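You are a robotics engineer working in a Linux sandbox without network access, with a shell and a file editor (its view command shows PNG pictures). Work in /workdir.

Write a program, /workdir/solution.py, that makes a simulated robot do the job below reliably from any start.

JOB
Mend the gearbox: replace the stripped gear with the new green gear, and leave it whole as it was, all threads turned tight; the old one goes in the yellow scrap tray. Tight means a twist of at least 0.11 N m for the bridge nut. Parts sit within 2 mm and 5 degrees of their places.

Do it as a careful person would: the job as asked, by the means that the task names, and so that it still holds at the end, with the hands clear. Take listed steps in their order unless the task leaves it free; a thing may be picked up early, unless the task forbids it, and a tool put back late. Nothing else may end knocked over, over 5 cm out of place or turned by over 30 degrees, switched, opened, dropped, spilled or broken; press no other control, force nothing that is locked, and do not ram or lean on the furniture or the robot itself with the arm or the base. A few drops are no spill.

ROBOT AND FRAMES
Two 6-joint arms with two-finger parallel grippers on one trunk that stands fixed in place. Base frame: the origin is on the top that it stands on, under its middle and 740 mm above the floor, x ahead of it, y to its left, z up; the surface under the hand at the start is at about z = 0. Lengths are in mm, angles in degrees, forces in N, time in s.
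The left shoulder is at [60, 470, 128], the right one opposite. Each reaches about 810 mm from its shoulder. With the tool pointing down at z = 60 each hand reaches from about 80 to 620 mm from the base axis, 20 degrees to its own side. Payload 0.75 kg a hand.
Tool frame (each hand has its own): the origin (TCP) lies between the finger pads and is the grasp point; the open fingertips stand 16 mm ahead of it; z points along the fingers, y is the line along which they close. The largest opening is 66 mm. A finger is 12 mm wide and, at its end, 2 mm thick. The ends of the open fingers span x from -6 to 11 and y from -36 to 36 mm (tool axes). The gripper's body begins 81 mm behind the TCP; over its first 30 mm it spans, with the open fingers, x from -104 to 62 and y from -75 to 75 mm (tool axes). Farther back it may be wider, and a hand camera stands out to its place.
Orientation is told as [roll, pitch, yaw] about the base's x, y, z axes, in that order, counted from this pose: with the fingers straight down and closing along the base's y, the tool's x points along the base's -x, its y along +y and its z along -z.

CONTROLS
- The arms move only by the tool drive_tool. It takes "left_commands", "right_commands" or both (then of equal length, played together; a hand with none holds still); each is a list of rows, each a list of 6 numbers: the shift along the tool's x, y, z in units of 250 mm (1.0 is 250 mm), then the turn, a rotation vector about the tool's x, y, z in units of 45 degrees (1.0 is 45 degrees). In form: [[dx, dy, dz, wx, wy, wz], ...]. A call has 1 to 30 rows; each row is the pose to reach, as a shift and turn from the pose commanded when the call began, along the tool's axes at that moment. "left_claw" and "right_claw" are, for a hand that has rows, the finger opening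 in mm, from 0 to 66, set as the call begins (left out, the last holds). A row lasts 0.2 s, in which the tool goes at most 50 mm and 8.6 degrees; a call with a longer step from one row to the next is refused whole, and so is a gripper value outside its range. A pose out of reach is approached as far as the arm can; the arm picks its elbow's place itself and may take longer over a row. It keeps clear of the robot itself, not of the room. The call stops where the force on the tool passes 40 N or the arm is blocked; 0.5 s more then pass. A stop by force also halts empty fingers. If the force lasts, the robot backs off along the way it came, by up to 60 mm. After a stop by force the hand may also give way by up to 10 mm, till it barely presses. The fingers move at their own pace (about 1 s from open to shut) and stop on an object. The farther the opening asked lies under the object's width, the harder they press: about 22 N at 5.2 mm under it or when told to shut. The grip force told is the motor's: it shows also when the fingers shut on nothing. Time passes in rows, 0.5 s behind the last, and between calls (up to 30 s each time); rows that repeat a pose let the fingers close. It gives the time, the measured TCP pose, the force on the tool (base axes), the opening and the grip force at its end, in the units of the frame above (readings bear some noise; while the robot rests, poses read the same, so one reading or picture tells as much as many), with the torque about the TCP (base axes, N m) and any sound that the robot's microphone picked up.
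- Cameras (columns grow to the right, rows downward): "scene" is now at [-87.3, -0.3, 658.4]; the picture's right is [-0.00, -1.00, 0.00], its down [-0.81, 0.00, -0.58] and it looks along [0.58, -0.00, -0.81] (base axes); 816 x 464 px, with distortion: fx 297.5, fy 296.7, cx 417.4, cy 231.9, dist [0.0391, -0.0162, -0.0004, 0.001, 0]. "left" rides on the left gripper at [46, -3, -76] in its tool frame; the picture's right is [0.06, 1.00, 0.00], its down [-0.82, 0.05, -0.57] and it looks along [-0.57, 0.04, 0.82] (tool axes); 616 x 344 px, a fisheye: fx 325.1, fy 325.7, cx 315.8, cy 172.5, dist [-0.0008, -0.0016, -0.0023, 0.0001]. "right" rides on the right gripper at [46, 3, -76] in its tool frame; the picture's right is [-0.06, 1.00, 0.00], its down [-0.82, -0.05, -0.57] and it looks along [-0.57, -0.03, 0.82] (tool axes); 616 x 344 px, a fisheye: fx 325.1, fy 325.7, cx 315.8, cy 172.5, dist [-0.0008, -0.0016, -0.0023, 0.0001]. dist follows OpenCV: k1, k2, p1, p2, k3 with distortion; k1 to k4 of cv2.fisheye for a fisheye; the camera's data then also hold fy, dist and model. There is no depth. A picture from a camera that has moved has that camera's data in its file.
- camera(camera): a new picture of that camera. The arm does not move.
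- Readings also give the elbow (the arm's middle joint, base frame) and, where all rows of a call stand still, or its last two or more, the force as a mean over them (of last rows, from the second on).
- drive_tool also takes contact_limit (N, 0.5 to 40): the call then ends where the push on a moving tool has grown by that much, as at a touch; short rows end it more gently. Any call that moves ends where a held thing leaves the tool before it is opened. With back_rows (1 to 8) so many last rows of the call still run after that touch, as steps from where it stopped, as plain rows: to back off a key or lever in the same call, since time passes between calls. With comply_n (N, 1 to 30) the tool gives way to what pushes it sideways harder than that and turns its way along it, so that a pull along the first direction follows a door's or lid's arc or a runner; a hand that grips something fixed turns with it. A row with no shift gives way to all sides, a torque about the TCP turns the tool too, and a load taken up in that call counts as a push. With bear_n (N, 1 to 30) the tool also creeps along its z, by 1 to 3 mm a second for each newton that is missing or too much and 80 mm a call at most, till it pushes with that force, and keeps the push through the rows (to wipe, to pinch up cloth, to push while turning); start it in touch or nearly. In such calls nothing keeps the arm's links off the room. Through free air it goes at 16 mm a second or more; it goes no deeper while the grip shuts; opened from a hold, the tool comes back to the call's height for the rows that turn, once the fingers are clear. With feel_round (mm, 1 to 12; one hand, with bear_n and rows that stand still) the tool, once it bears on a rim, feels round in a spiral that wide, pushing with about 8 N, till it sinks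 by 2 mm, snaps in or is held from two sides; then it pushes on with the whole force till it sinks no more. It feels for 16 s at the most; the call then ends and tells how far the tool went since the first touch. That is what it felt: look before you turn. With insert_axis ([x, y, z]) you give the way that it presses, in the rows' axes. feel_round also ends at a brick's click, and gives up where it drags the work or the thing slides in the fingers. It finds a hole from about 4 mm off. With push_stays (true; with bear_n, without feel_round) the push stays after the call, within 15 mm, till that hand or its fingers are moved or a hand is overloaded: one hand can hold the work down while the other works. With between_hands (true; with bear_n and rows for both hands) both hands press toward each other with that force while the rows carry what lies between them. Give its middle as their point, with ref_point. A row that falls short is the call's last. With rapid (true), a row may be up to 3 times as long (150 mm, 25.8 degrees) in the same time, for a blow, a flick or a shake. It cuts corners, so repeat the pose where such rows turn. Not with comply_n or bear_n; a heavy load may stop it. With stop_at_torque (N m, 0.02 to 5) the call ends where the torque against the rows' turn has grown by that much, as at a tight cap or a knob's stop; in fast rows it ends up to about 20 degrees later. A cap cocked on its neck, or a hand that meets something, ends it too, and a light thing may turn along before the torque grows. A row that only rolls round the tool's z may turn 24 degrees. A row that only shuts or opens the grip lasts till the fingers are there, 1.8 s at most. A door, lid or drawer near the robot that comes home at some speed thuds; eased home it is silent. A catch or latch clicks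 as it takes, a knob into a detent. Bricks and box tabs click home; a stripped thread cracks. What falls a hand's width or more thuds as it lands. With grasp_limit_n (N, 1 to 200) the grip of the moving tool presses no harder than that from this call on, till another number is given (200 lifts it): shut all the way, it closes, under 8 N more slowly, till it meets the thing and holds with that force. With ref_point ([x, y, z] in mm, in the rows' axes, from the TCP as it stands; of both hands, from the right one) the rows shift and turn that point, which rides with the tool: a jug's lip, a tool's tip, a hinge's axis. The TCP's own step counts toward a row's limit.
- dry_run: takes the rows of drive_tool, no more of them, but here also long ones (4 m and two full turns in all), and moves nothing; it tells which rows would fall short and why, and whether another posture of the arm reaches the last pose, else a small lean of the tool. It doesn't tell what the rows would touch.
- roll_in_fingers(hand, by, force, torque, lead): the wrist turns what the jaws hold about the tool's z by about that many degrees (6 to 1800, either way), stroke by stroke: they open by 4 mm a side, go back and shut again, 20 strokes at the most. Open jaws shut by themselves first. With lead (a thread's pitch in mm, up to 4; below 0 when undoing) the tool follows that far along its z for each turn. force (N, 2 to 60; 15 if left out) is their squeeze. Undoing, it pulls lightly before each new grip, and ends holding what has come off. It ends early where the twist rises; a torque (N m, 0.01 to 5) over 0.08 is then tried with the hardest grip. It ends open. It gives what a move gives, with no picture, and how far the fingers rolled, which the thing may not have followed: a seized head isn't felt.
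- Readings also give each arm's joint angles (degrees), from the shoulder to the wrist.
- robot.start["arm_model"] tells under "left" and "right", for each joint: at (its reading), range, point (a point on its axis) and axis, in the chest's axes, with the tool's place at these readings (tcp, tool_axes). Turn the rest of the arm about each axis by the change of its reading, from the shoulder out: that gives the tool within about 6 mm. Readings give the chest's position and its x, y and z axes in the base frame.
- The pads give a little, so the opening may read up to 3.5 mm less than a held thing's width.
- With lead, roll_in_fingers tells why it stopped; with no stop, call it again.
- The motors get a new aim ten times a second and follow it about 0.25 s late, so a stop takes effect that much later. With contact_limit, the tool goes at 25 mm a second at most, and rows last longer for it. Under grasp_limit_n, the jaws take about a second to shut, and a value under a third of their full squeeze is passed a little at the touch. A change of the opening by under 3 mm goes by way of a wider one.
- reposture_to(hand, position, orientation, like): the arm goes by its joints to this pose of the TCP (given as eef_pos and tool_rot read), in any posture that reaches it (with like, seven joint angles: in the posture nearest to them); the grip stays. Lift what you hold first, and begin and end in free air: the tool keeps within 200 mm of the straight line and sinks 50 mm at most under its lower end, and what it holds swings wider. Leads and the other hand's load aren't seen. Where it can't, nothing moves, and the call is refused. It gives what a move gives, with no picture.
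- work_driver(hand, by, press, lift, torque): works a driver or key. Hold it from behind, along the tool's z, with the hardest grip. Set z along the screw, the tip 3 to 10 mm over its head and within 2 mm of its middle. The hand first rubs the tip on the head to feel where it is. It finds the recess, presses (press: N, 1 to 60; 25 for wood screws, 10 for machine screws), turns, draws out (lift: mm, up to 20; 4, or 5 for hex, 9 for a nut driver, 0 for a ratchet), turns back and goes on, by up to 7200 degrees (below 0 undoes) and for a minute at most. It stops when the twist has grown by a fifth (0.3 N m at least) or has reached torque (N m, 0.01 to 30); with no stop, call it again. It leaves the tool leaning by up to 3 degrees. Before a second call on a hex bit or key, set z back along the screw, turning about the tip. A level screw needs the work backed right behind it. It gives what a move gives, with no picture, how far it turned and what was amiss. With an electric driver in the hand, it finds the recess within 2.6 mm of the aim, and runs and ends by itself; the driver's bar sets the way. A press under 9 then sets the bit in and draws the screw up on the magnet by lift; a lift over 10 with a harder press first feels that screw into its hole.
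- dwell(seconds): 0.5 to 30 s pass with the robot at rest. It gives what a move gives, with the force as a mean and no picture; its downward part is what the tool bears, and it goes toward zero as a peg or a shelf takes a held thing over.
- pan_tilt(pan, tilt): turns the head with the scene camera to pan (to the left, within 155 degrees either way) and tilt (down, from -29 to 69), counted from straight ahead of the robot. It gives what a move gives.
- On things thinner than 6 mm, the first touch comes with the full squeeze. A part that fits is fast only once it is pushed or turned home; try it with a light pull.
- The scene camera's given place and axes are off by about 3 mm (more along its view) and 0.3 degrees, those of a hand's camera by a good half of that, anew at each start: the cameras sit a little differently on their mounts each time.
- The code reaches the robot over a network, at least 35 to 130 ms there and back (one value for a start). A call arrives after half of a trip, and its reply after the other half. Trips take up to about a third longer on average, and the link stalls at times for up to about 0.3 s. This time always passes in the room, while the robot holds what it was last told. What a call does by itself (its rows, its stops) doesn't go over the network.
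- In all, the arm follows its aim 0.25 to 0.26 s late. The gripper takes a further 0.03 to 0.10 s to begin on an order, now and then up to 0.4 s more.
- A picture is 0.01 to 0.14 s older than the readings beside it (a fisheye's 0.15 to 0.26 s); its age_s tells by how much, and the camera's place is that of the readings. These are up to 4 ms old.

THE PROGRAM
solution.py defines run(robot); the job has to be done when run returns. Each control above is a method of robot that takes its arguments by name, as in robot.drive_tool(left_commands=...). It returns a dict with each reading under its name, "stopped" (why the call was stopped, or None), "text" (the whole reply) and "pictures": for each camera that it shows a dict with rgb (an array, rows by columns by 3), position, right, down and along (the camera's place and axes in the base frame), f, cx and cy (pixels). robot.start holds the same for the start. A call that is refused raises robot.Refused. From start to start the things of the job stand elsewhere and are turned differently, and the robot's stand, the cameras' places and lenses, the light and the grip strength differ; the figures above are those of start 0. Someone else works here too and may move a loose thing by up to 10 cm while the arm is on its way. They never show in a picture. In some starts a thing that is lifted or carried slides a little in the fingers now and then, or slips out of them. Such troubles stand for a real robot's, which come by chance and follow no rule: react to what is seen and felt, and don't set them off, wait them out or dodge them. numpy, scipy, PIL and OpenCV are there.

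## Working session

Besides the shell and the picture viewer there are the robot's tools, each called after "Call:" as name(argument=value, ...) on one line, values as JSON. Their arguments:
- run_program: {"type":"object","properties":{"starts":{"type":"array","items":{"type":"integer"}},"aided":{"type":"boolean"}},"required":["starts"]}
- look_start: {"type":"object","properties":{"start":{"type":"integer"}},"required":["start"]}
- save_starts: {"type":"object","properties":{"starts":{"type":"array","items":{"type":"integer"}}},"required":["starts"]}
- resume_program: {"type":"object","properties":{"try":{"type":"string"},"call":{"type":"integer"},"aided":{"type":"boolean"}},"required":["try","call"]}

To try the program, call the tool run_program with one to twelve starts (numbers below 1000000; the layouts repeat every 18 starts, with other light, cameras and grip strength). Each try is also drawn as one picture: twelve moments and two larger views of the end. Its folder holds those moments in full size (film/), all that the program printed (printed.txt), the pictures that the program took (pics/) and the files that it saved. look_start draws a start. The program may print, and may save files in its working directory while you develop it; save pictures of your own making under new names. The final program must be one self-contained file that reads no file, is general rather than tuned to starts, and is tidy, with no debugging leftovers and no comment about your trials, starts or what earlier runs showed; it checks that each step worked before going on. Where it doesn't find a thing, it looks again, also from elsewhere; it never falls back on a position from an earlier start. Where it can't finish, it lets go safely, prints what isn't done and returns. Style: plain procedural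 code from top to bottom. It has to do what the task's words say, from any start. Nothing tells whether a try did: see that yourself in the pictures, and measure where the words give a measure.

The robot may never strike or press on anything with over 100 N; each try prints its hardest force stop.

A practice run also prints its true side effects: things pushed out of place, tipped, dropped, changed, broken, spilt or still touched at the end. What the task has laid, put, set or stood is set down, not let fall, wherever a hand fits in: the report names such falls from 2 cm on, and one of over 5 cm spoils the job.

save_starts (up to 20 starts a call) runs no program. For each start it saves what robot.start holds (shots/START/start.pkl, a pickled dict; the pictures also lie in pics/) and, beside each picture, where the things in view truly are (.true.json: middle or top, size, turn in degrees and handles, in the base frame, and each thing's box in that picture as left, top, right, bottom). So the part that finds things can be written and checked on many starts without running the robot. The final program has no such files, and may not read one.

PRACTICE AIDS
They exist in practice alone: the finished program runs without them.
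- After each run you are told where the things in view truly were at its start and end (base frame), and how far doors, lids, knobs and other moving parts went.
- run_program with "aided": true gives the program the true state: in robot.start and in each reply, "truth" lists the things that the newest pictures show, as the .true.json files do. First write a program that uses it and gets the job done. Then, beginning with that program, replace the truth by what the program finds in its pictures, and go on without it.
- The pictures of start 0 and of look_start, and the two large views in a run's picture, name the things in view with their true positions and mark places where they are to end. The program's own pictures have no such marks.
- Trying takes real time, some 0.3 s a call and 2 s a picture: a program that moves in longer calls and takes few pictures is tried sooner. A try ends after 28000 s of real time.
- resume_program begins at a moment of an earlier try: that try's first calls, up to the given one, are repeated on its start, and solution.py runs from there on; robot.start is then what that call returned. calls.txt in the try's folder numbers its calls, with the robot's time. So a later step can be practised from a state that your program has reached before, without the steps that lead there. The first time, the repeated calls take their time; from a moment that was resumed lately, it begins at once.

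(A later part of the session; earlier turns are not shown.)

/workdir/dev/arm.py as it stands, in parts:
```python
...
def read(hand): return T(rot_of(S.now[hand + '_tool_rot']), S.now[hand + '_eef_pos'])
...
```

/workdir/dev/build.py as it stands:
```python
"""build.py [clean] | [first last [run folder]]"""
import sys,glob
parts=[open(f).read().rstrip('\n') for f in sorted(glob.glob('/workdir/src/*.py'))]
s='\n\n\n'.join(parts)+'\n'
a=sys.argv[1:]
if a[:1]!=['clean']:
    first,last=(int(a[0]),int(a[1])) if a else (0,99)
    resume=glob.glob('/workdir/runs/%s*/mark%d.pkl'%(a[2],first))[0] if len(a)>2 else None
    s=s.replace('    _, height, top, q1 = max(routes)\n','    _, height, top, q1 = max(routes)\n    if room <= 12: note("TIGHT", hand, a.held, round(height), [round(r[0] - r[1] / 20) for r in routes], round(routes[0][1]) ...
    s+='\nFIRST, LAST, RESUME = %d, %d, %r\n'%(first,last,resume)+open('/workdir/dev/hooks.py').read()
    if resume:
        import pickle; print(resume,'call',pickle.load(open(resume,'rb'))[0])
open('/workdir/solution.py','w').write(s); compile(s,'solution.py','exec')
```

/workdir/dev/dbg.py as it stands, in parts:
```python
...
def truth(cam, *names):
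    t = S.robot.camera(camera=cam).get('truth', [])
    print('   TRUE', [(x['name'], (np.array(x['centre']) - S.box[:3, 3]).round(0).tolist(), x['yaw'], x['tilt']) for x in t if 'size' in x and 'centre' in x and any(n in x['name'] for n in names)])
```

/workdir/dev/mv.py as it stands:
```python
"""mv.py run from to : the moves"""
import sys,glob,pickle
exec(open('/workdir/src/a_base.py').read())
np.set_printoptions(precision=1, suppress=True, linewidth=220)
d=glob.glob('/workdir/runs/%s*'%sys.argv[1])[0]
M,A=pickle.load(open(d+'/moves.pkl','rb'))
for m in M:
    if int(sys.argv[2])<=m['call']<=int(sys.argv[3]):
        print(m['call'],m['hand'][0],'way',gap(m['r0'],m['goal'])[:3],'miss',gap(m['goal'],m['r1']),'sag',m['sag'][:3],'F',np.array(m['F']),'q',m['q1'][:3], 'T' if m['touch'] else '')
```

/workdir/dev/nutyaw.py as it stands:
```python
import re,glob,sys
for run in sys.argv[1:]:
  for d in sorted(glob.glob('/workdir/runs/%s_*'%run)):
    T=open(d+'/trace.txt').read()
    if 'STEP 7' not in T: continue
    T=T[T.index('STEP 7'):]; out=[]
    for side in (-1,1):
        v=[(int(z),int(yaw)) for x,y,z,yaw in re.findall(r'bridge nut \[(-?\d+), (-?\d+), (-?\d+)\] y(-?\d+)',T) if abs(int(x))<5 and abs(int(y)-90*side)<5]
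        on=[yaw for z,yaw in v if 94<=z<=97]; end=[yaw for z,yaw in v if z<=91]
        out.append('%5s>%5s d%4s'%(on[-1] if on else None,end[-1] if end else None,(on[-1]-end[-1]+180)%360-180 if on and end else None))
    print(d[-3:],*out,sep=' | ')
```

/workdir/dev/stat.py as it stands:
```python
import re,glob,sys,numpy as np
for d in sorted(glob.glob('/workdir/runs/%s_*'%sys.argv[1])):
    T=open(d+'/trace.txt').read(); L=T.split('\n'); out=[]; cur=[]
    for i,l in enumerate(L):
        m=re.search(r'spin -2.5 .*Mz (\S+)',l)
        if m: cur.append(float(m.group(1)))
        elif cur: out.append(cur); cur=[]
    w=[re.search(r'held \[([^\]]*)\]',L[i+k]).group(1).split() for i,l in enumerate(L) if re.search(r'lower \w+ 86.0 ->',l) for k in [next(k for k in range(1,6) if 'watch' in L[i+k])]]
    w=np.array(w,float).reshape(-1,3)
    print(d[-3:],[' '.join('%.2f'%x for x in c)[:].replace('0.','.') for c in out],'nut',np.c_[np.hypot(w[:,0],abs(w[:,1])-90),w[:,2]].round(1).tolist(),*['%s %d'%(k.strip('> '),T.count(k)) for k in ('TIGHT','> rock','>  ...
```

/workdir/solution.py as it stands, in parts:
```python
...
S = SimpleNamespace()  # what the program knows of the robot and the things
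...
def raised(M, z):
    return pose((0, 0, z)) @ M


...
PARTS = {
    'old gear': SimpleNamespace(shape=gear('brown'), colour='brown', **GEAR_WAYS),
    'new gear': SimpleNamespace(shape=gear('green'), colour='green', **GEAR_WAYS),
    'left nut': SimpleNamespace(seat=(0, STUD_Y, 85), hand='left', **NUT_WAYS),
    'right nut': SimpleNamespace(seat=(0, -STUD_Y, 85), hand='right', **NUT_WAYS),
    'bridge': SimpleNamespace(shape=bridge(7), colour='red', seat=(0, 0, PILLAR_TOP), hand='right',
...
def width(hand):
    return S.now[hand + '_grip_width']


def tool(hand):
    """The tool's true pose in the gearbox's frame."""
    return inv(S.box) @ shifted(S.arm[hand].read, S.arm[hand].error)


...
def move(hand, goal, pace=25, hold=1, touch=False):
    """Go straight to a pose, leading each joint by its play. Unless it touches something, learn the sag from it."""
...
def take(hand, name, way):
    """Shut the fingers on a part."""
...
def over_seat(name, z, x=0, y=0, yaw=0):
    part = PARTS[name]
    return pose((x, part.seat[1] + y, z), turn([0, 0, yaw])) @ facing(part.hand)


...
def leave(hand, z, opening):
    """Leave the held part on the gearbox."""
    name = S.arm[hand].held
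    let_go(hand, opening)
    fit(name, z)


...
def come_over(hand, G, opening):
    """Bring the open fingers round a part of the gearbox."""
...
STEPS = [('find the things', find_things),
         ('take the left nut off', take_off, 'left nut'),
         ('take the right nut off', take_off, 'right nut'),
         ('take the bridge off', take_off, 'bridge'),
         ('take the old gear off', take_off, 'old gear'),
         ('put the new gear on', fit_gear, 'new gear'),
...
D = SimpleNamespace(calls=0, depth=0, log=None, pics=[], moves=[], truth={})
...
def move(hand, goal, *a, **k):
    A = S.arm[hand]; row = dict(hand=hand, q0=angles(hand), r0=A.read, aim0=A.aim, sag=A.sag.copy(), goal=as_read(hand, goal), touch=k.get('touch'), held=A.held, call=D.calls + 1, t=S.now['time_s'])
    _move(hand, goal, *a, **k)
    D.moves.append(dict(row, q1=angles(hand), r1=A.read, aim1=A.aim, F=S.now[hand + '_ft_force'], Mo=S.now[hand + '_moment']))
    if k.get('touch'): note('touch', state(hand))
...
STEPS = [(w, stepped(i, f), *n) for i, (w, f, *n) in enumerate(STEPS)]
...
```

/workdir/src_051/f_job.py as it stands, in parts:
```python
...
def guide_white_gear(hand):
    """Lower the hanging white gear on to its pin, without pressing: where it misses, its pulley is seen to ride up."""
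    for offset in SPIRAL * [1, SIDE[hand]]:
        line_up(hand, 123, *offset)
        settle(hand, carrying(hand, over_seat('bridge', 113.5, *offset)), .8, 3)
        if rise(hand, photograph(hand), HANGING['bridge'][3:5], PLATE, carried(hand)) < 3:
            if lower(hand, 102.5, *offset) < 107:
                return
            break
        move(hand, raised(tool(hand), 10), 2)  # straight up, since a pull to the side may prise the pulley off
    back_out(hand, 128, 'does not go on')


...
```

```bash
cd /workdir && cat > dev/jam.py <<'E'

def true_frame():
    r = S.robot.camera(camera='left'); r2 = S.robot.camera(camera='right')
    t = {x['name']: x for x in r['truth'] + r2['truth'] if 'centre' in x}
    return ' '.join('%s %s t%.1f' % (n[:4], (np.array(t[n]['centre']) - D.truth['box']).round(1), t[n]['tilt']) for n in ('gearbox frame', 'stripped gear', 'blue gear') if n in t)
def jam_test(name):
    hand, part = 'right', PARTS[name]
    for dx, dy in [(0, 0), (1.5, 0), (-1.5, 0), (0, 0)]:
        come_over(hand, over_seat(name, 54, dx, dy) @ part.grasp, 66)
        before = tool(hand)[:3, 3]
        take(hand, name, part)
        G = tool(hand)
        print('try', dx, dy, G[:3, 3] - before, np.array(S.now['left_ft_force']))
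        for z in (8, 16, 23):
            move(hand, raised(G, z), 3, touch=True)
            print('  ', z, tool(hand)[:3, 3] - G[:3, 3], np.array(S.now['right_ft_force']), np.array(S.now['right_moment']).round(2).tolist(), width(hand), true_frame())
        move(hand, G, 3, touch=True)
        leave(hand, 54, 66)
        move(hand, raised(tool(hand), 25), 10)
STEPS[4] = ('test', jam_test, 'old gear')
E
python3 dev/build.py 4 4 053_start235 && cat dev/jam.py >> solution.py
```

```text
/workdir/runs/053_start235/mark4.pkl call 253
```

Call:
resume_program(try="053_start235", call=253, aided=true)

```text
start 235: the program ran to its end; ended at 486 s after 97 calls; force stops 0; side effects: gb frame is still touched; picture: runs/054_start235/film.png
truly, at the start (base frame, mm): blue gear middle [350.0, -13.0, 62.0], turned -90.0 degrees; green gear middle [336.0, -252.0, 30.0], turned -56.0 degrees; white gear middle [350.0, -81.0, 77.0], turned -90.0 degrees; bearing bridge middle [350.0, -40.0, 88.0], turned -90.0 degrees; bridge nut middle [350.0, 50.0, 91.0], turned -90.0 degrees; bridge nut middle [350.0, -130.0, 91.0], turned -90.0 degrees; output pulley middle [350.0, -81.0, 99.0], turned -90.0 degrees; stripped gear middle [350.0, -47.0, 66.0], turned -90.0 degrees; yellow scrap tray top [435.0, 175.0, 22.0], turned -90.0 degrees; motor pinion middle [350.0, 22.0, 59.0], turned to 0.0 degrees (shut 0.0, open 360.0); gearbox frame middle [350.0, -40.0, 56.0], turned -90.0 degrees; cream project board middle [365.0, -40.0, 16.0], turned -90.0 degrees; yellow scrap tray middle [435.0, 175.0, 29.0], turned -90.0 degrees; gearbox leaflet middle [635.0, -40.0, 133.0], turned -90.0 degrees
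truly, at the end (base frame, mm): blue gear middle [350.0, -13.0, 62.0], turned -85.0 degrees; green gear middle [336.0, -252.0, 30.0], turned -56.0 degrees; white gear middle [440.0, -121.0, 42.0], turned -89.0 degrees; bearing bridge middle [440.0, -78.0, 44.0], turned -90.0 degrees; bridge nut middle [260.0, 101.0, 24.0], turned 74.0 degrees; bridge nut middle [263.0, -180.0, 24.0], turned 77.0 degrees; output pulley middle [440.0, -117.0, 63.0], turned -89.0 degrees; stripped gear middle [350.0, -48.0, 66.0], turned -94.0 degrees; motor pinion middle [350.0, 21.0, 59.0], turned to -5.8 degrees (shut 0.0, open 360.0); gearbox frame middle [350.0, -40.0, 56.0], turned -90.0 degrees; cream project board middle [365.0, -40.0, 16.0], turned -90.0 degrees; yellow scrap tray middle [435.0, 175.0, 29.0], turned -90.0 degrees; gearbox leaflet middle [635.0, -40.0, 133.0], turned -90.0 degrees
truly, parts that move: motor pinion turns from 0 (shut) to 360 (open) degrees: 0 at the start, -5.8 to 0 on the way, -5.8 at the end
try 0 0 [-1.4  0.8 -0.1] [-0.5  0.1 10.4]
   8 [-0.1 -0.7  5. ] [ 0.8  2.1 -3.5] [0.08, -0.04, 0.04] 49.6 gear [ 0.  0. 56.] t0.0 stri [ 0. -8. 71.] t0.0 blue [ 0. 27. 62.] t0.0
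   16 [-0.  -1.1 14.3] [ 0.4  0.4 -3.7] [0.02, -0.04, 0.0] 49.6 gear [ 0.  0. 56.] t0.0 stri [ 0. -7. 79.] t2.0 blue [ 0. 27. 62.] t0.0
   23 [-0.1 -1.1 20.8] [ 0.4  0.2 -3. ] [0.08, -0.01, -0.05] 49.6 gear [ 0.  0. 56.] t0.0 stri [ 0. -7. 86.] t2.0 blue [ 0. 27. 62.] t0.0
try 1.5 0 [-1.8  1.3 -0.5] [ 0.6 -0.3 10.9]
   8 [ 0.1 -0.5  4.4] [-0.4 -0.9 -2.7] [0.03, 0.01, 0.03] 49.9 gear [ 0.  0. 56.] t0.0 stri [ 0. -7. 71.] t0.0 blue [ 0. 27. 62.] t0.0
   16 [ 0.3 -0.4 13. ] [-0.6  0.2 -3.3] [0.06, -0.03, 0.01] 49.9 gear [ 0.  0. 56.] t0.0 stri [ 0. -7. 79.] t0.0 blue [ 0. 27. 62.] t0.0
   23 [-0.1 -0.3 19.2] [-0.6  0.4 -3.7] [0.05, -0.04, 0.0] 49.9 gear [ 0.  0. 56.] t0.0 stri [ 0. -7. 86.] t0.0 blue [ 0. 27. 62.] t0.0
try -1.5 0 [ 0.6 -0.3  0.7] [-0.6 -0.4  9.7]
   8 [0.1 0.1 5.8] [-0.4 -0.6 -2.9] [0.08, -0.03, 0.05] 49.9 gear [ 0.  0. 56.] t0.0 stri [ 0. -7. 72.] t0.0 blue [ 0. 27. 62.] t0.0
   16 [-0.1 -0.1 14.5] [ 0.3  1.  -4. ] [0.09, -0.03, 0.05] 49.9 gear [ 0.  0. 56.] t0.0 stri [ 0. -7. 81.] t0.0 blue [ 0. 27. 62.] t0.0
   23 [-0.4 -0.2 20.7] [ 1.6  1.7 -3.8] [0.03, -0.08, 0.03] 49.9 gear [ 0.  0. 56.] t0.0 stri [-1. -8. 87.] t0.0 blue [ 0. 27. 62.] t0.0
try 0 0 [-0.4  0.   0. ] [ 0.   0.  10.2]
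   8 [-0.7 -0.9  4.7] [ 1.6  3.2 -4. ] [0.09, -0.02, 0.02] 49.9 gear [ 0.  0. 56.] t0.0 stri [ 0. -8. 71.] t0.0 blue [ 0. 27. 62.] t0.0
   16 [-0.6 -0.7 12.3] [ 1.8  2.  -3.5] [0.1, -0.01, 0.03] 49.9 gear [ 0.  0. 56.] t0.0 stri [ 0. -8. 78.] t0.0 blue [ 0. 27. 62.] t0.0
   23 [-0.6 -0.8 19.4] [ 0.6  1.5 -3.5] [0.06, -0.05, 0.01] 49.9 gear [ 0.  0. 56.] t0.0 stri [ 0. -8. 86.] t0.0 blue [ 0. 27. 62.] t0.0
time 486 calls 350
```

```bash
cd /workdir && grep -l "" runs/0[3-5]*/printed.txt | wc -l; grep -H "slipped" runs/*/printed.txt | sed 's/runs.//; s/.printed.txt:Setback: the//; s/slipped.*//' | tr '\n' ';'; echo; grep -H -oE "gearbox frame \[[^]]*\] y-?[0-9]+ t[0-9]+" runs/0[3-5]*/trace.txt | grep -vE ", 56\] y-(89|90|91) t0" | head -20
```

```text
120
025_start5 left nut ;026_start26 bridge ;027_start10 left nut ;027_start20 right nut ;027_start26 left nut ;030_start18 bridge ;030_start30 left nut ;033_start122 bridge ;037_start143 bridge ;037_start148 right nut ;037_start149 bridge ;037_start149 bridge ;038_start149 bridge ;038_start149 bridge ;039_start162 bridge ;044_start176 left nut ;048_start185 bridge ;050_start210 bridge ;051_start217 right nut ;051_start219 bridge ;053_start231 old gear ;053_start235 old gear ;
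runs/044_start177/trace.txt:gearbox frame [-2, -20, 86] y-92 t17
runs/044_start177/trace.txt:gearbox frame [-18, -28, 56] y-101 t0
runs/044_start177/trace.txt:gearbox frame [-20, -34, 56] y-102 t0
runs/044_start177/trace.txt:gearbox frame [-19, -43, 56] y-101 t0
runs/044_start177/trace.txt:gearbox frame [-18, -43, 56] y-101 t0
runs/044_start177/trace.txt:gearbox frame [-12, -50, 56] y-97 t0
runs/044_start177/trace.txt:gearbox frame [-9, -35, 56] y-96 t0
runs/053_start235/trace.txt:gearbox frame [-3, -4, 61] y-92 t3
runs/053_start235/trace.txt:gearbox frame [-1, -2, 61] y-90 t3
runs/053_start235/trace.txt:gearbox frame [-1, -3, 61] y-90 t3
runs/053_start235/trace.txt:gearbox frame [0, -2, 61] y-90 t3
runs/053_start235/trace.txt:gearbox frame [0, -3, 61] y-90 t3
runs/053_start235/trace.txt:gearbox frame [1, -5, 61] y-90 t3
runs/053_start235/trace.txt:gearbox frame [1, -6, 61] y-90 t3
runs/053_start235/trace.txt:gearbox frame [0, -6, 61] y-90 t3
runs/053_start235/trace.txt:gearbox frame [0, -5, 61] y-90 t3
runs/053_start235/trace.txt:gearbox frame [-1, -4, 61] y-90 t3
```

```bash
cd /workdir && for s in 234 237; do grep -B9 -A5 "SETBACK" runs/053_start$s/trace.txt | cut -c1-200; echo; done
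```

```text
 177  291s   fingers right 26.5 -> [  1.  -89.2 111.7] tilt[-0.1 -0.5] yaw -147.3 F[0.2 1.2 0.4] Mz 0.00 w 26.5
 178  292s    settle right 1.6 -> [  0.7 -90.4 114.2] tilt[0.  0.2] yaw -147.2 F[-0.1  0.  -2. ] Mz -0.03 w 26.5
 179  295s    settle right 1.5 -> [  0.5 -89.6 115.9] tilt[ 0.  -0.1] yaw -87.3 F[ 1.5  0.7 -2. ] Mz 0.05 w 26.5
 180  296s    settle right 1.1 -> [  0.3 -89.2 111.7] tilt[ 0.  -0.1] yaw -87.6 F[1.2 1.  2. ] Mz -0.03 w 26.5
 181  298s    fingers right 0.0 -> [ -1.1 -88.9 111.2] tilt[ 0.2 -0.1] yaw -87.4 F[1.6 1.7 0.3] Mz 0.01 w 17.5
 182  298s    REPLY ['stopped in row 7 (right hand): the held thing left the tool; the commanded pose is now the measured one']
 182  299s   stroke right right nut 1.0 -> stopp [-13.6 -83.7 112.1] tilt[ 1.3 -0.3] yaw -1.6 F[ 0.  -0.1  0. ] Mz 0.04 w 0.0
 183  300s    fingers right 0.0 -> [-13.6 -83.8 112.1] tilt[ 1.3 -0.3] yaw -2.1 F[-0.4 -0.2 -0.2] Mz 0.05 w 0.0
 184  301s    fingers right 28.3 -> [-14.4 -83.4 112. ] tilt[ 1.5 -0.4] yaw -2.6 F[ 0.4  0.4 -0.5] Mz 0.03 w 28.1
 184  301s  SETBACK the fingers did not get hold of the right nut
 184  301s  STEP 2 take_off right nut
 184  301s  > unscrew right right nut
 184  301s   > come_over right 26.5
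 184  301s    > approach right 26.5
 184  301s     > steady left

 577  812s  fingers left 26.5 -> [ -2.5  89.6 108.7] tilt[ 0.1 -0.3] yaw 149.2 F[-2.7  4.6 -1.9] Mz 0.02 w 26.4
 578  813s   settle left 1.6 -> [  1.2  90.3 114.1] tilt[0.2 0. ] yaw 149.2 F[ 0.1  0.3 -2.9] Mz 0.09 w 26.4
 582  820s   settle left 1.5 -> [ -0.6  90.  113.6] tilt[-0.1  0. ] yaw 89.5 F[ 2.9 -6.4  1.1] Mz 0.02 w 26.4
 584  822s   settle left 1.1 -> [ -0.4  90.4 109.2] tilt[ 0.1 -0.4] yaw 89.5 F[-3.7  7.2 -1.3] Mz 0.04 w 26.4
 585  822s   fingers left 0.0 -> [ -1.6  89.5 109.2] tilt[ 0.1 -0.2] yaw 89.4 F[ 1.4 -2.5 -0.2] Mz -0.06 w 17.4
 586  826s  stroke left left nut -1.0 20.0 -> [ -2.7  89.6 108.5] tilt[ 0.3 -0.1] yaw 149.9 F[-2.9  3.2  0. ] Mz 0.05 w 17.4
 587  827s  fingers left 26.5 -> [ -2.1  89.4 108.7] tilt[ 0.1 -0.1] yaw 149.6 F[ 1.6 -3.4  0.5] Mz 0.00 w 26.4
 589  829s   settle left 1.6 -> [ -0.5  90.5 116.2] tilt[-0.1  0.1] yaw 149.3 F[ 2.  -1.9 -1.6] Mz 0.03 w 26.4
 590  833s   settle left 1.5 -> [  0.3  90.7 116.9] tilt[0.  0.4] yaw 89.7 F[ 1.2 -3.4  0. ] Mz -0.05 w 26.4
 594  837s  SETBACK something is in the way of the left hand
 594  837s  STEP 8 screw_on left nut
 594  837s  > come_over left 26.5
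 594  837s   > approach left 26.5
 598  846s    travel left 26.5 -> [  0.6  90.5 142.7] tilt[-0.1  0.1] yaw -89.9 F[-2.5  5.7 -1.2] Mz 0.06 w 26.4
 599  846s     TRUE bearing bridge [-1, 1, 88] y-90 t0; bridge nut [0, 91, 93] y-52 t0; bridge nut [-1, -89, 91] y43 t0; gearbox frame [0, 1, 56] y-90 t0
```

```bash
cd /workdir && python3 dev/mv.py 053_start237 586 598; sed -n '/ 594  837s  SETBACK/,+22p' runs/053_start237/trace.txt | cut -c1-190; grep -E "stroke left|sight left" runs/053_start237/trace.txt | awk '$1>520' | cut -c1-150; echo; grep -B12 -A3 SETBACK runs/053_start228/trace.txt | cut -c1-210
```

```text
588 l way [2.1 0.6 6.3] miss [-1.8 -1.5  1.5  0.1  0.1 -0.2] sag [ 0.8 -0.6  6.2] F [-0.3  0.8 -2.3] q [64.6 37.3 56.1] 
589 l way [ 1.8  1.5 -1.5] miss [-0.5  0.5  1.2 -0.1 -0.  -0.3] sag [ 1.4 -0.1  5.7] F [ 2.  -1.9 -1.6] q [64.4 36.8 57. ] 
591 l way [-0.3 -0.7 -8.6] miss [ 1.6  1.   7.4 -0.8 -0.3  0.4] sag [ 1.6 -0.3  5.2] F [ 1.5 -2.4 11.8] q [64.1 36.4 57.8] 
592 l way [-1.6 -1.  -7.4] miss [ 1.6  0.8  7.5 -0.6 -0.4  0.1] sag [ 1.  -0.6  3.8] F [-3.8  6.5  6.3] q [64.2 36.6 57.6] 
593 l way [-1.6 -0.8 -7.5] miss [ 1.5  0.8  7.4 -0.6 -0.4 -0. ] sag [ 0.5 -0.9  2.4] F [-3.2  6.1  7.2] q [64.2 36.6 57.5] 
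594 l way [-1.5 -0.8 -7.4] miss [ 1.6  0.7  7.3 -0.4 -0.2  0.2] sag [-0.  -1.2  1. ] F [-2.2  8.2  9.7] q [64.2 36.9 57.1] 
595 l way [-0.   0.  27.2] miss [-2.  -0.4 -2.8  0.1  0.2 -0.2] sag [ 1.6 -0.3  5.2] F [ 0.2  0.5 -2.5] q [64.3 36.7 52.8] 
598 l way [-0.6 -0.9 -1.8] miss [ 0.6  0.5 -0.3 -0.1 -0.1  0.1] sag [ 2.3 -0.1  6.2] F [-2.5  5.7 -1.2] q [64.3 36.9 51.8] 
 594  837s  SETBACK something is in the way of the left hand
 594  837s  STEP 8 screw_on left nut
 594  837s  > come_over left 26.5
 594  837s   > approach left 26.5
 598  846s    travel left 26.5 -> [  0.6  90.5 142.7] tilt[-0.1  0.1] yaw -89.9 F[-2.5  5.7 -1.2] Mz 0.06 w 26.4
 599  846s     TRUE bearing bridge [-1, 1, 88] y-90 t0; bridge nut [0, 91, 93] y-52 t0; bridge nut [-1, -89, 91] y43 t0; gearbox frame [0, 1, 56] y-90 t0
 599  846s     sight left -> True 0.70/154 err [-1.7  5.3  3.9 -0.6  3.4  5. ]
 599  846s    watch left -> 
 601  848s   settle left 1.5 -> [  0.3  88.8 130.4] tilt[0.  0.3] yaw -90.1 F[ 4.2 -8.   0.4] Mz -0.02 w 26.4
 602  848s    sight left -> True 0.77/149 err [-1.9  5.6  4.  -0.6  3.4  5.1]
 602  848s   watch left -> 
 603  849s   settle left 1.0 -> [  0.2  89.2 128.5] tilt[0.  0.2] yaw -90.0 F[ 4.6 -7.9  1. ] Mz -0.01 w 26.4
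 606  853s   settle left 0.9 -> [ -0.4  90.7 115.5] tilt[0.  0.1] yaw -89.8 F[ 3.3 -4.8 -0.5] Mz 0.03 w 26.4
 606  853s   settle left 1.6 -> [ -0.4  90.7 115.5] tilt[0.  0.1] yaw -89.8 F[ 3.3 -4.8 -0.5] Mz 0.03 w 26.4
 611  859s   settle left 1.5 -> [  1.4  91.3 116.8] tilt[-0.2 -0.1] yaw 89.3 F[-0.5  3.3  3.1] Mz 0.07 w 26.4
 612  860s   settle left 1.1 -> [  0.5  90.  108.1] tilt[0.1 0.1] yaw 89.3 F[ 0.8 -1.5  1.8] Mz 0.01 w 26.4
 613  861s   fingers left 0.0 -> [ -1.4  89.4 108.1] tilt[0.2 0. ] yaw 89.1 F[-0.4  1.2  0.5] Mz 0.02 w 18.8
 614  865s  stroke left left nut -1.0 20.0 -> [ -1.5  89.6 107.5] tilt[0.2 0.2] yaw 149.8 F[ 1.3 -1.6  1.8] Mz 0.06 w 18.6
 615  866s  fingers left 26.5 -> [ -1.6  89.7 107.5] tilt[0.2 0.2] yaw 149.4 F[ 0.7 -0.9  0.8] Mz -0.03 w 26.7
 616  867s   settle left 1.6 -> [ -0.3  90.3 115.3] tilt[ 0.1 -0.2] yaw 149.4 F[-2.7  4.2 -1.7] Mz 0.05 w 26.7
 617  871s   settle left 1.5 -> [  0.2  89.2 116. ] tilt[-0.2  0.1] yaw 89.0 F[-0.6  1.5 -0.4] Mz -0.04 w 26.7
 618  872s   settle left 1.1 -> [  0.4  89.2 108. ] tilt[-0.2  0.2] yaw 89.1 F[-0.1 -0.9  2.5] Mz 0.01 w 26.7
 619  873s   fingers left 0.0 -> [ -1.2  88.3 107.6] tilt[0.  0.3] yaw 89.0 F[-1.   2.2 -0.3] Mz 0.00 w 18.0
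 537  756s    sight left -> True 0.82/98 err [-1.8  5.6  3.8 -0.8  3.6  5.1]
 541  760s   sight left -> True 0.72/63 err [-2.1  5.9  3.4 -0.7  3.6  5.2]
 549  770s   sight left -> True 0.53/68 err [-2.2  5.6  3.9 -0.9  3.5  5.4]
 552  772s   sight left -> True 0.68/128 err [-2.5  5.6  3.3 -0.8  3.5  5.5]
 557  782s  stroke left left nut -1.0 20.0 -> [ -2.2  89.7 111. ] tilt[ 0.4 -0.2] yaw 150.2 F[ 1.6 -4.6  1.5] Mz 0.05 w 17.4
 567  797s  stroke left left nut -1.0 20.0 -> [ -1.3  89.  110.4] tilt[-0.1  0.2] yaw 149.7 F[ 0.4 -2.   0.4] Mz 0.05 w 18.6
 576  811s  stroke left left nut -1.0 20.0 -> [ -2.6  89.8 107.8] tilt[ 0.1 -0.3] yaw 149.5 F[-1.7  2.3  0.7] Mz 0.05 w 18.6
 586  826s  stroke left left nut -1.0 20.0 -> [ -2.7  89.6 108.5] tilt[ 0.3 -0.1] yaw 149.9 F[-2.9  3.2  0. ] Mz 0.05 w 17.4
 599  846s     sight left -> True 0.70/154 err [-1.7  5.3  3.9 -0.6  3.4  5. ]
 602  848s    sight left -> True 0.77/149 err [-1.9  5.6  4.  -0.6  3.4  5.1]
 614  865s  stroke left left nut -1.0 20.0 -> [ -1.5  89.6 107.5] tilt[0.2 0.2] yaw 149.8 F[ 1.3 -1.6  1.8] Mz 0.06 w 18.6
 620  876s  stroke left left nut -1.0 20.0 -> [ -0.3  88.5 107.1] tilt[-0.1  0.3] yaw 149.7 F[-0.9  0.5  0.8] Mz 0.07 w 17.7
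 629  893s  stroke left left nut -1.0 10.5 -> [ -1.6  89.7 106.9] tilt[0.  0.1] yaw 149.6 F[-0.9  1.  -0.1] Mz 0.07 w 18.3
 639  908s  stroke left left nut -1.0 10.5 -> stopp [ -1.3  89.2 105.3] tilt[0.1 0.4] yaw -30.8 F[ 1.8 -1.4  0.1] Mz -0.23 w 17.4

 315  469s  > guide_white_gear right
 319  474s   settle right 1.2 -> [  0.6 -13.6 135.4] tilt[  0.1 -14.5] yaw -89.8 F[-3.4 -4.6 -0.3] Mz -0.07 w 25.5 held [  0.5  -1.2 123.2][ 0.  -0.1 -0.1]
 320  474s    TRUE white gear [2, -43, 112] y-90 t2; bearing bridge [2, -1, 130] y-90 t2; output pulley [1, -43, 134] y-90 t2
 320  474s    inspect right -> 0.76/67 0.70/64 0.71/65 0.76/67 off [ 0.  -0.5 -1.6 -0.4  0.2  0.4]
 320  474s   watch right -> held [  1.7  -0.7 123.7][-0.1 -0.1 -0.1]
 321  475s   settle right -> [  0.1 -12.9 135.4] tilt[  0.2 -14.7] yaw -89.7 F[ 4.2  5.  -0.2] Mz -0.01 w 25.5 held [  0.   -0.2 123.5][ 0.2 -0.1 -0.1]
 323  477s   settle right 0.8 3.0 -> [ -0.8 -13.  125.6] tilt[  0.6 -14.3] yaw -89.7 F[-3.5 -5.8 -1.3] Mz 0.04 w 25.5 held [ -1.   -0.4 113.6][-0.2  0.3  0. ]
 324  477s   TRUE white gear [0, -42, 103] y-91 t1; bearing bridge [0, 0, 120] y-90 t1; output pulley [0, -41, 124] y-91 t1
 324  477s   rise right -> -1.0 0.90/27 0.90/27 0.03/1 0.00/0
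 325  480s    touch [  0.3 -11.8 119.1] tilt[  0.  -14.8] yaw -89.5 F[2.4 2.9 0.6] Mz -0.03 w 25.5 held [  0.2   0.9 107.2][ 0.3 -0.3  0.1]
 325  480s   lower right 102.5 -0.3 -0.6 -> 107.1 [  0.3 -11.8 119.1] tilt[  0.  -14.8] yaw -89.5 F[2.4 2.9 0.6] Mz -0.03 w 25.5 held [  0.2   0.9 107.2][ 0.3 -0.3  0.1]
 326  482s   touch [  0.5 -11.1 138.2] tilt[  0.2 -14.6] yaw -89.3 F[ 0.4 -1.3 -2.9] Mz 0.01 w 25.5 held [  0.3   1.6 126.3][ 0.1 -0.2  0.3]
 326  482s  SETBACK the bridge does not go on
 326  482s  STEP 6 fit_bridge bridge
 326  482s  > set_down right
 329  486s   travel right -> [ 88.5 -49.4  81.7] tilt[ 0.3 -4.6] yaw -89.5 F[1.4 0.8 0.6] Mz -0.02 w 25.5 held [ 88.3 -39.   67.8][-10.    0.    0.2]
```

```bash
cd /workdir && grep -h "lower right 102.5" runs/04[48]*/trace.txt runs/05[03]*/trace.txt | sed -E 's/.*-> ([0-9.]+) .*F(\[[^]]*\]).*/\1/' | sort -n | tr '\n' ' '; echo; python3 dev/mv.py 053_start228 320 326; python3 dev/stat.py 053; python3 dev/nutyaw.py 053
```

```text
99.68 100.7 100.8 101.5 101.6 101.6 102.4 102.4 102.4 102.5 102.5 102.5 102.6 102.8 102.8 102.9 102.9 103.0 103.0 103.2 103.2 103.4 103.4 103.5 103.5 103.5 103.5 103.6 103.6 103.6 103.6 103.6 103.7 103.8 103.8 104.0 104.0 104.1 104.3 104.5 104.6 104.8 104.8 104.8 104.9 105.9 106.6 107.1 
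321 r way [-1.9  0.1 -0.7] miss [ 0.2  0.4  0.4  0.2 -0.1 -0.1] sag [-0.8  2.7  3.7] F [ 4.2  5.  -0.2] q [54.6 31.  64.4] 
322 r way [-0.2 -0.4 -9.9] miss [-0.8 -0.5 -1.2 -0.1 -0.   0.2] sag [-0.9  2.6  3.5] F [-2.1 -2.4 -0.2] q [54.6 31.2 66.2] 
323 r way [0.8 0.5 1.2] miss [-0.7  0.3  0.1 -0.2  0.3  0. ] sag [-0.6  2.8  3.9] F [-3.5 -5.8 -1.3] q [54.6 31.4 65.4] 
325 r way [ -0.4  -0.6 -11. ] miss [ 0.4  1.5  4.6  0.3 -0.3  0.1] sag [-0.4  2.7  3.9] F [2.4 2.9 0.6] q [54.6 31.5 66.7] T
326 r way [ 0.   0.  20.8] miss [ 0.2  0.7 -1.7 -0.2  0.1  0.2] sag [-0.4  2.7  3.9] F [ 0.4 -1.3 -2.9] q [54.6 31.4 63.1] T
226 ['.17 .19 .26 .25 .31', '.26 .29 .27 .30'] nut [[1.0, 91.4], [0.7, 92.2]] lower 9 steady 3
227 ['.29 .25 .27 .31', '.18 .27 .31'] nut [[1.0, 90.0], [0.8, 93.2]] TIGHT 1 lower 12 steady 4
228 ['.21 .26 .25 .30', '.24 .29 .27 .27 .30'] nut [[1.5, 91.2], [1.1, 91.5]] TIGHT 1 lower 11 steady 4
229 ['.29 .32', '.26 .30'] nut [[1.2, 91.1], [0.4, 91.4]] twist 1 lower 11 steady 3
230 ['.23 .24 .30', '.31'] nut [[1.4, 90.7], [0.5, 88.8]] lower 10 search 1 steady 3
231 ['.22 .25 .26 .23 .20 .21 .02 .29', '.23 .26 .28 .27 .25 .25 .27 .29'] nut [[1.0, 90.9], [0.7, 90.8]] TIGHT 1 twist 1 lower 10 steady 5
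232 ['.19 .23 .29 .29 .30', '.04 .08 .10 .15 .08 .13 .12 .12', '.14 .29 .35'] nut [[1.1, 91.0], [0.6, 90.4]] TIGHT 1 twist 1 lower 10 steady 5
233 ['.28 .24 .28 .30', '.26 .24 .30'] nut [[0.7, 90.8], [0.9, 92.4]] TIGHT 1 twist 1 lower 12 steady 4
234 ['.20 .25 .32', '.28 .26 .32'] nut [[0.9, 90.7], [0.1, 90.9]] twist 1 lower 11 steady 4
235 ['.17 .29 .27 .29 .33', '.19 .24 .31'] nut [[0.8, 91.0], [0.5, 91.7]] rock 1 lower 23 steady 3
236 ['.29 .30', '.25 .29 .28 .34'] nut [[1.1, 91.0], [1.2, 93.2]] lower 16 steady 3
237 ['.26 .32', '.26 .30'] nut [[0.5, 90.7], [1.5, 91.8]] TIGHT 1 lower 10 steady 4
226 |   -43>  -74 d  31 |    70>   40 d  30
227 |    69>   38 d  31 |    68>   40 d  28
228 |    69>   41 d  28 |    69>   40 d  29
229 |    84>   57 d  27 |    67>   42 d  25
230 |    53>   27 d  26 |    66>   43 d  23
231 |    65>   34 d  31 |    70>   37 d  33
232 |    67>   38 d  29 |   -68> -102 d  34
233 |   113>   83 d  30 |    94>  153 d -59
234 |   -21>  -50 d  29 |    84>   55 d  29
235 |  None> None dNone |    67>  -23 d  90
236 |    78>   47 d  31 |    78>   46 d  32
237 |    70>   43 d  27 |    63>   35 d  28
```

```bash
cd /workdir && sed -i 's/if lower(hand, 102.5, \*offset) < 107:/if lower(hand, 101.5, *offset) < 107:/' src/f_job.py && python3 dev/build.py clean && python3 - <<'E'
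import ast,collections
t=ast.parse(open('/workdir/solution.py').read())
loads=collections.Counter(n.id for n in ast.walk(t) if isinstance(n,ast.Name) and isinstance(n.ctx,ast.Load))
for n in t.body:
    names=[n.name] if isinstance(n,(ast.FunctionDef,ast.ClassDef)) else [x.id for x in ast.walk(n) if isinstance(x,ast.Name) and isinstance(x.ctx,ast.Store)] if isinstance(n,ast.Assign) else []
    for k in names:
        if not loads[k]: print('unused top',k)
    if isinstance(n,ast.FunctionDef):
        l={x.id for x in ast.walk(n) if isinstance(x,ast.Name) and isinstance(x.ctx,ast.Load)}
        s={x.id for x in ast.walk(n) if isinstance(x,ast.Name) and isinstance(x.ctx,ast.Store)}|{a.arg for a in n.args.args}
        if s-l-{'_'}: print(n.name,'unused',s-l-{'_'})
        top={m.name for m in t.body if isinstance(m,ast.FunctionDef)}
        if s&top: print(n.name,'shadows',s&top)
E
python3 dev/build.py
```

```text
bridge shadows {'rise'}
spare shadows {'width', 'grasp'}
hand_points shadows {'width', 'fingers'}
clearance shadows {'things'}
board_gain shadows {'things'}
finger_mask shadows {'width'}
cast shadows {'things', 'leave'}
align shadows {'moved'}
track shadows {'search'}
fit_mount shadows {'width', 'rise'}
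patches shadows {'eye'}
spin shadows {'rise'}
sight shadows {'fit'}
inspect shadows {'search'}
locate shadows {'search'}
unused top run
```

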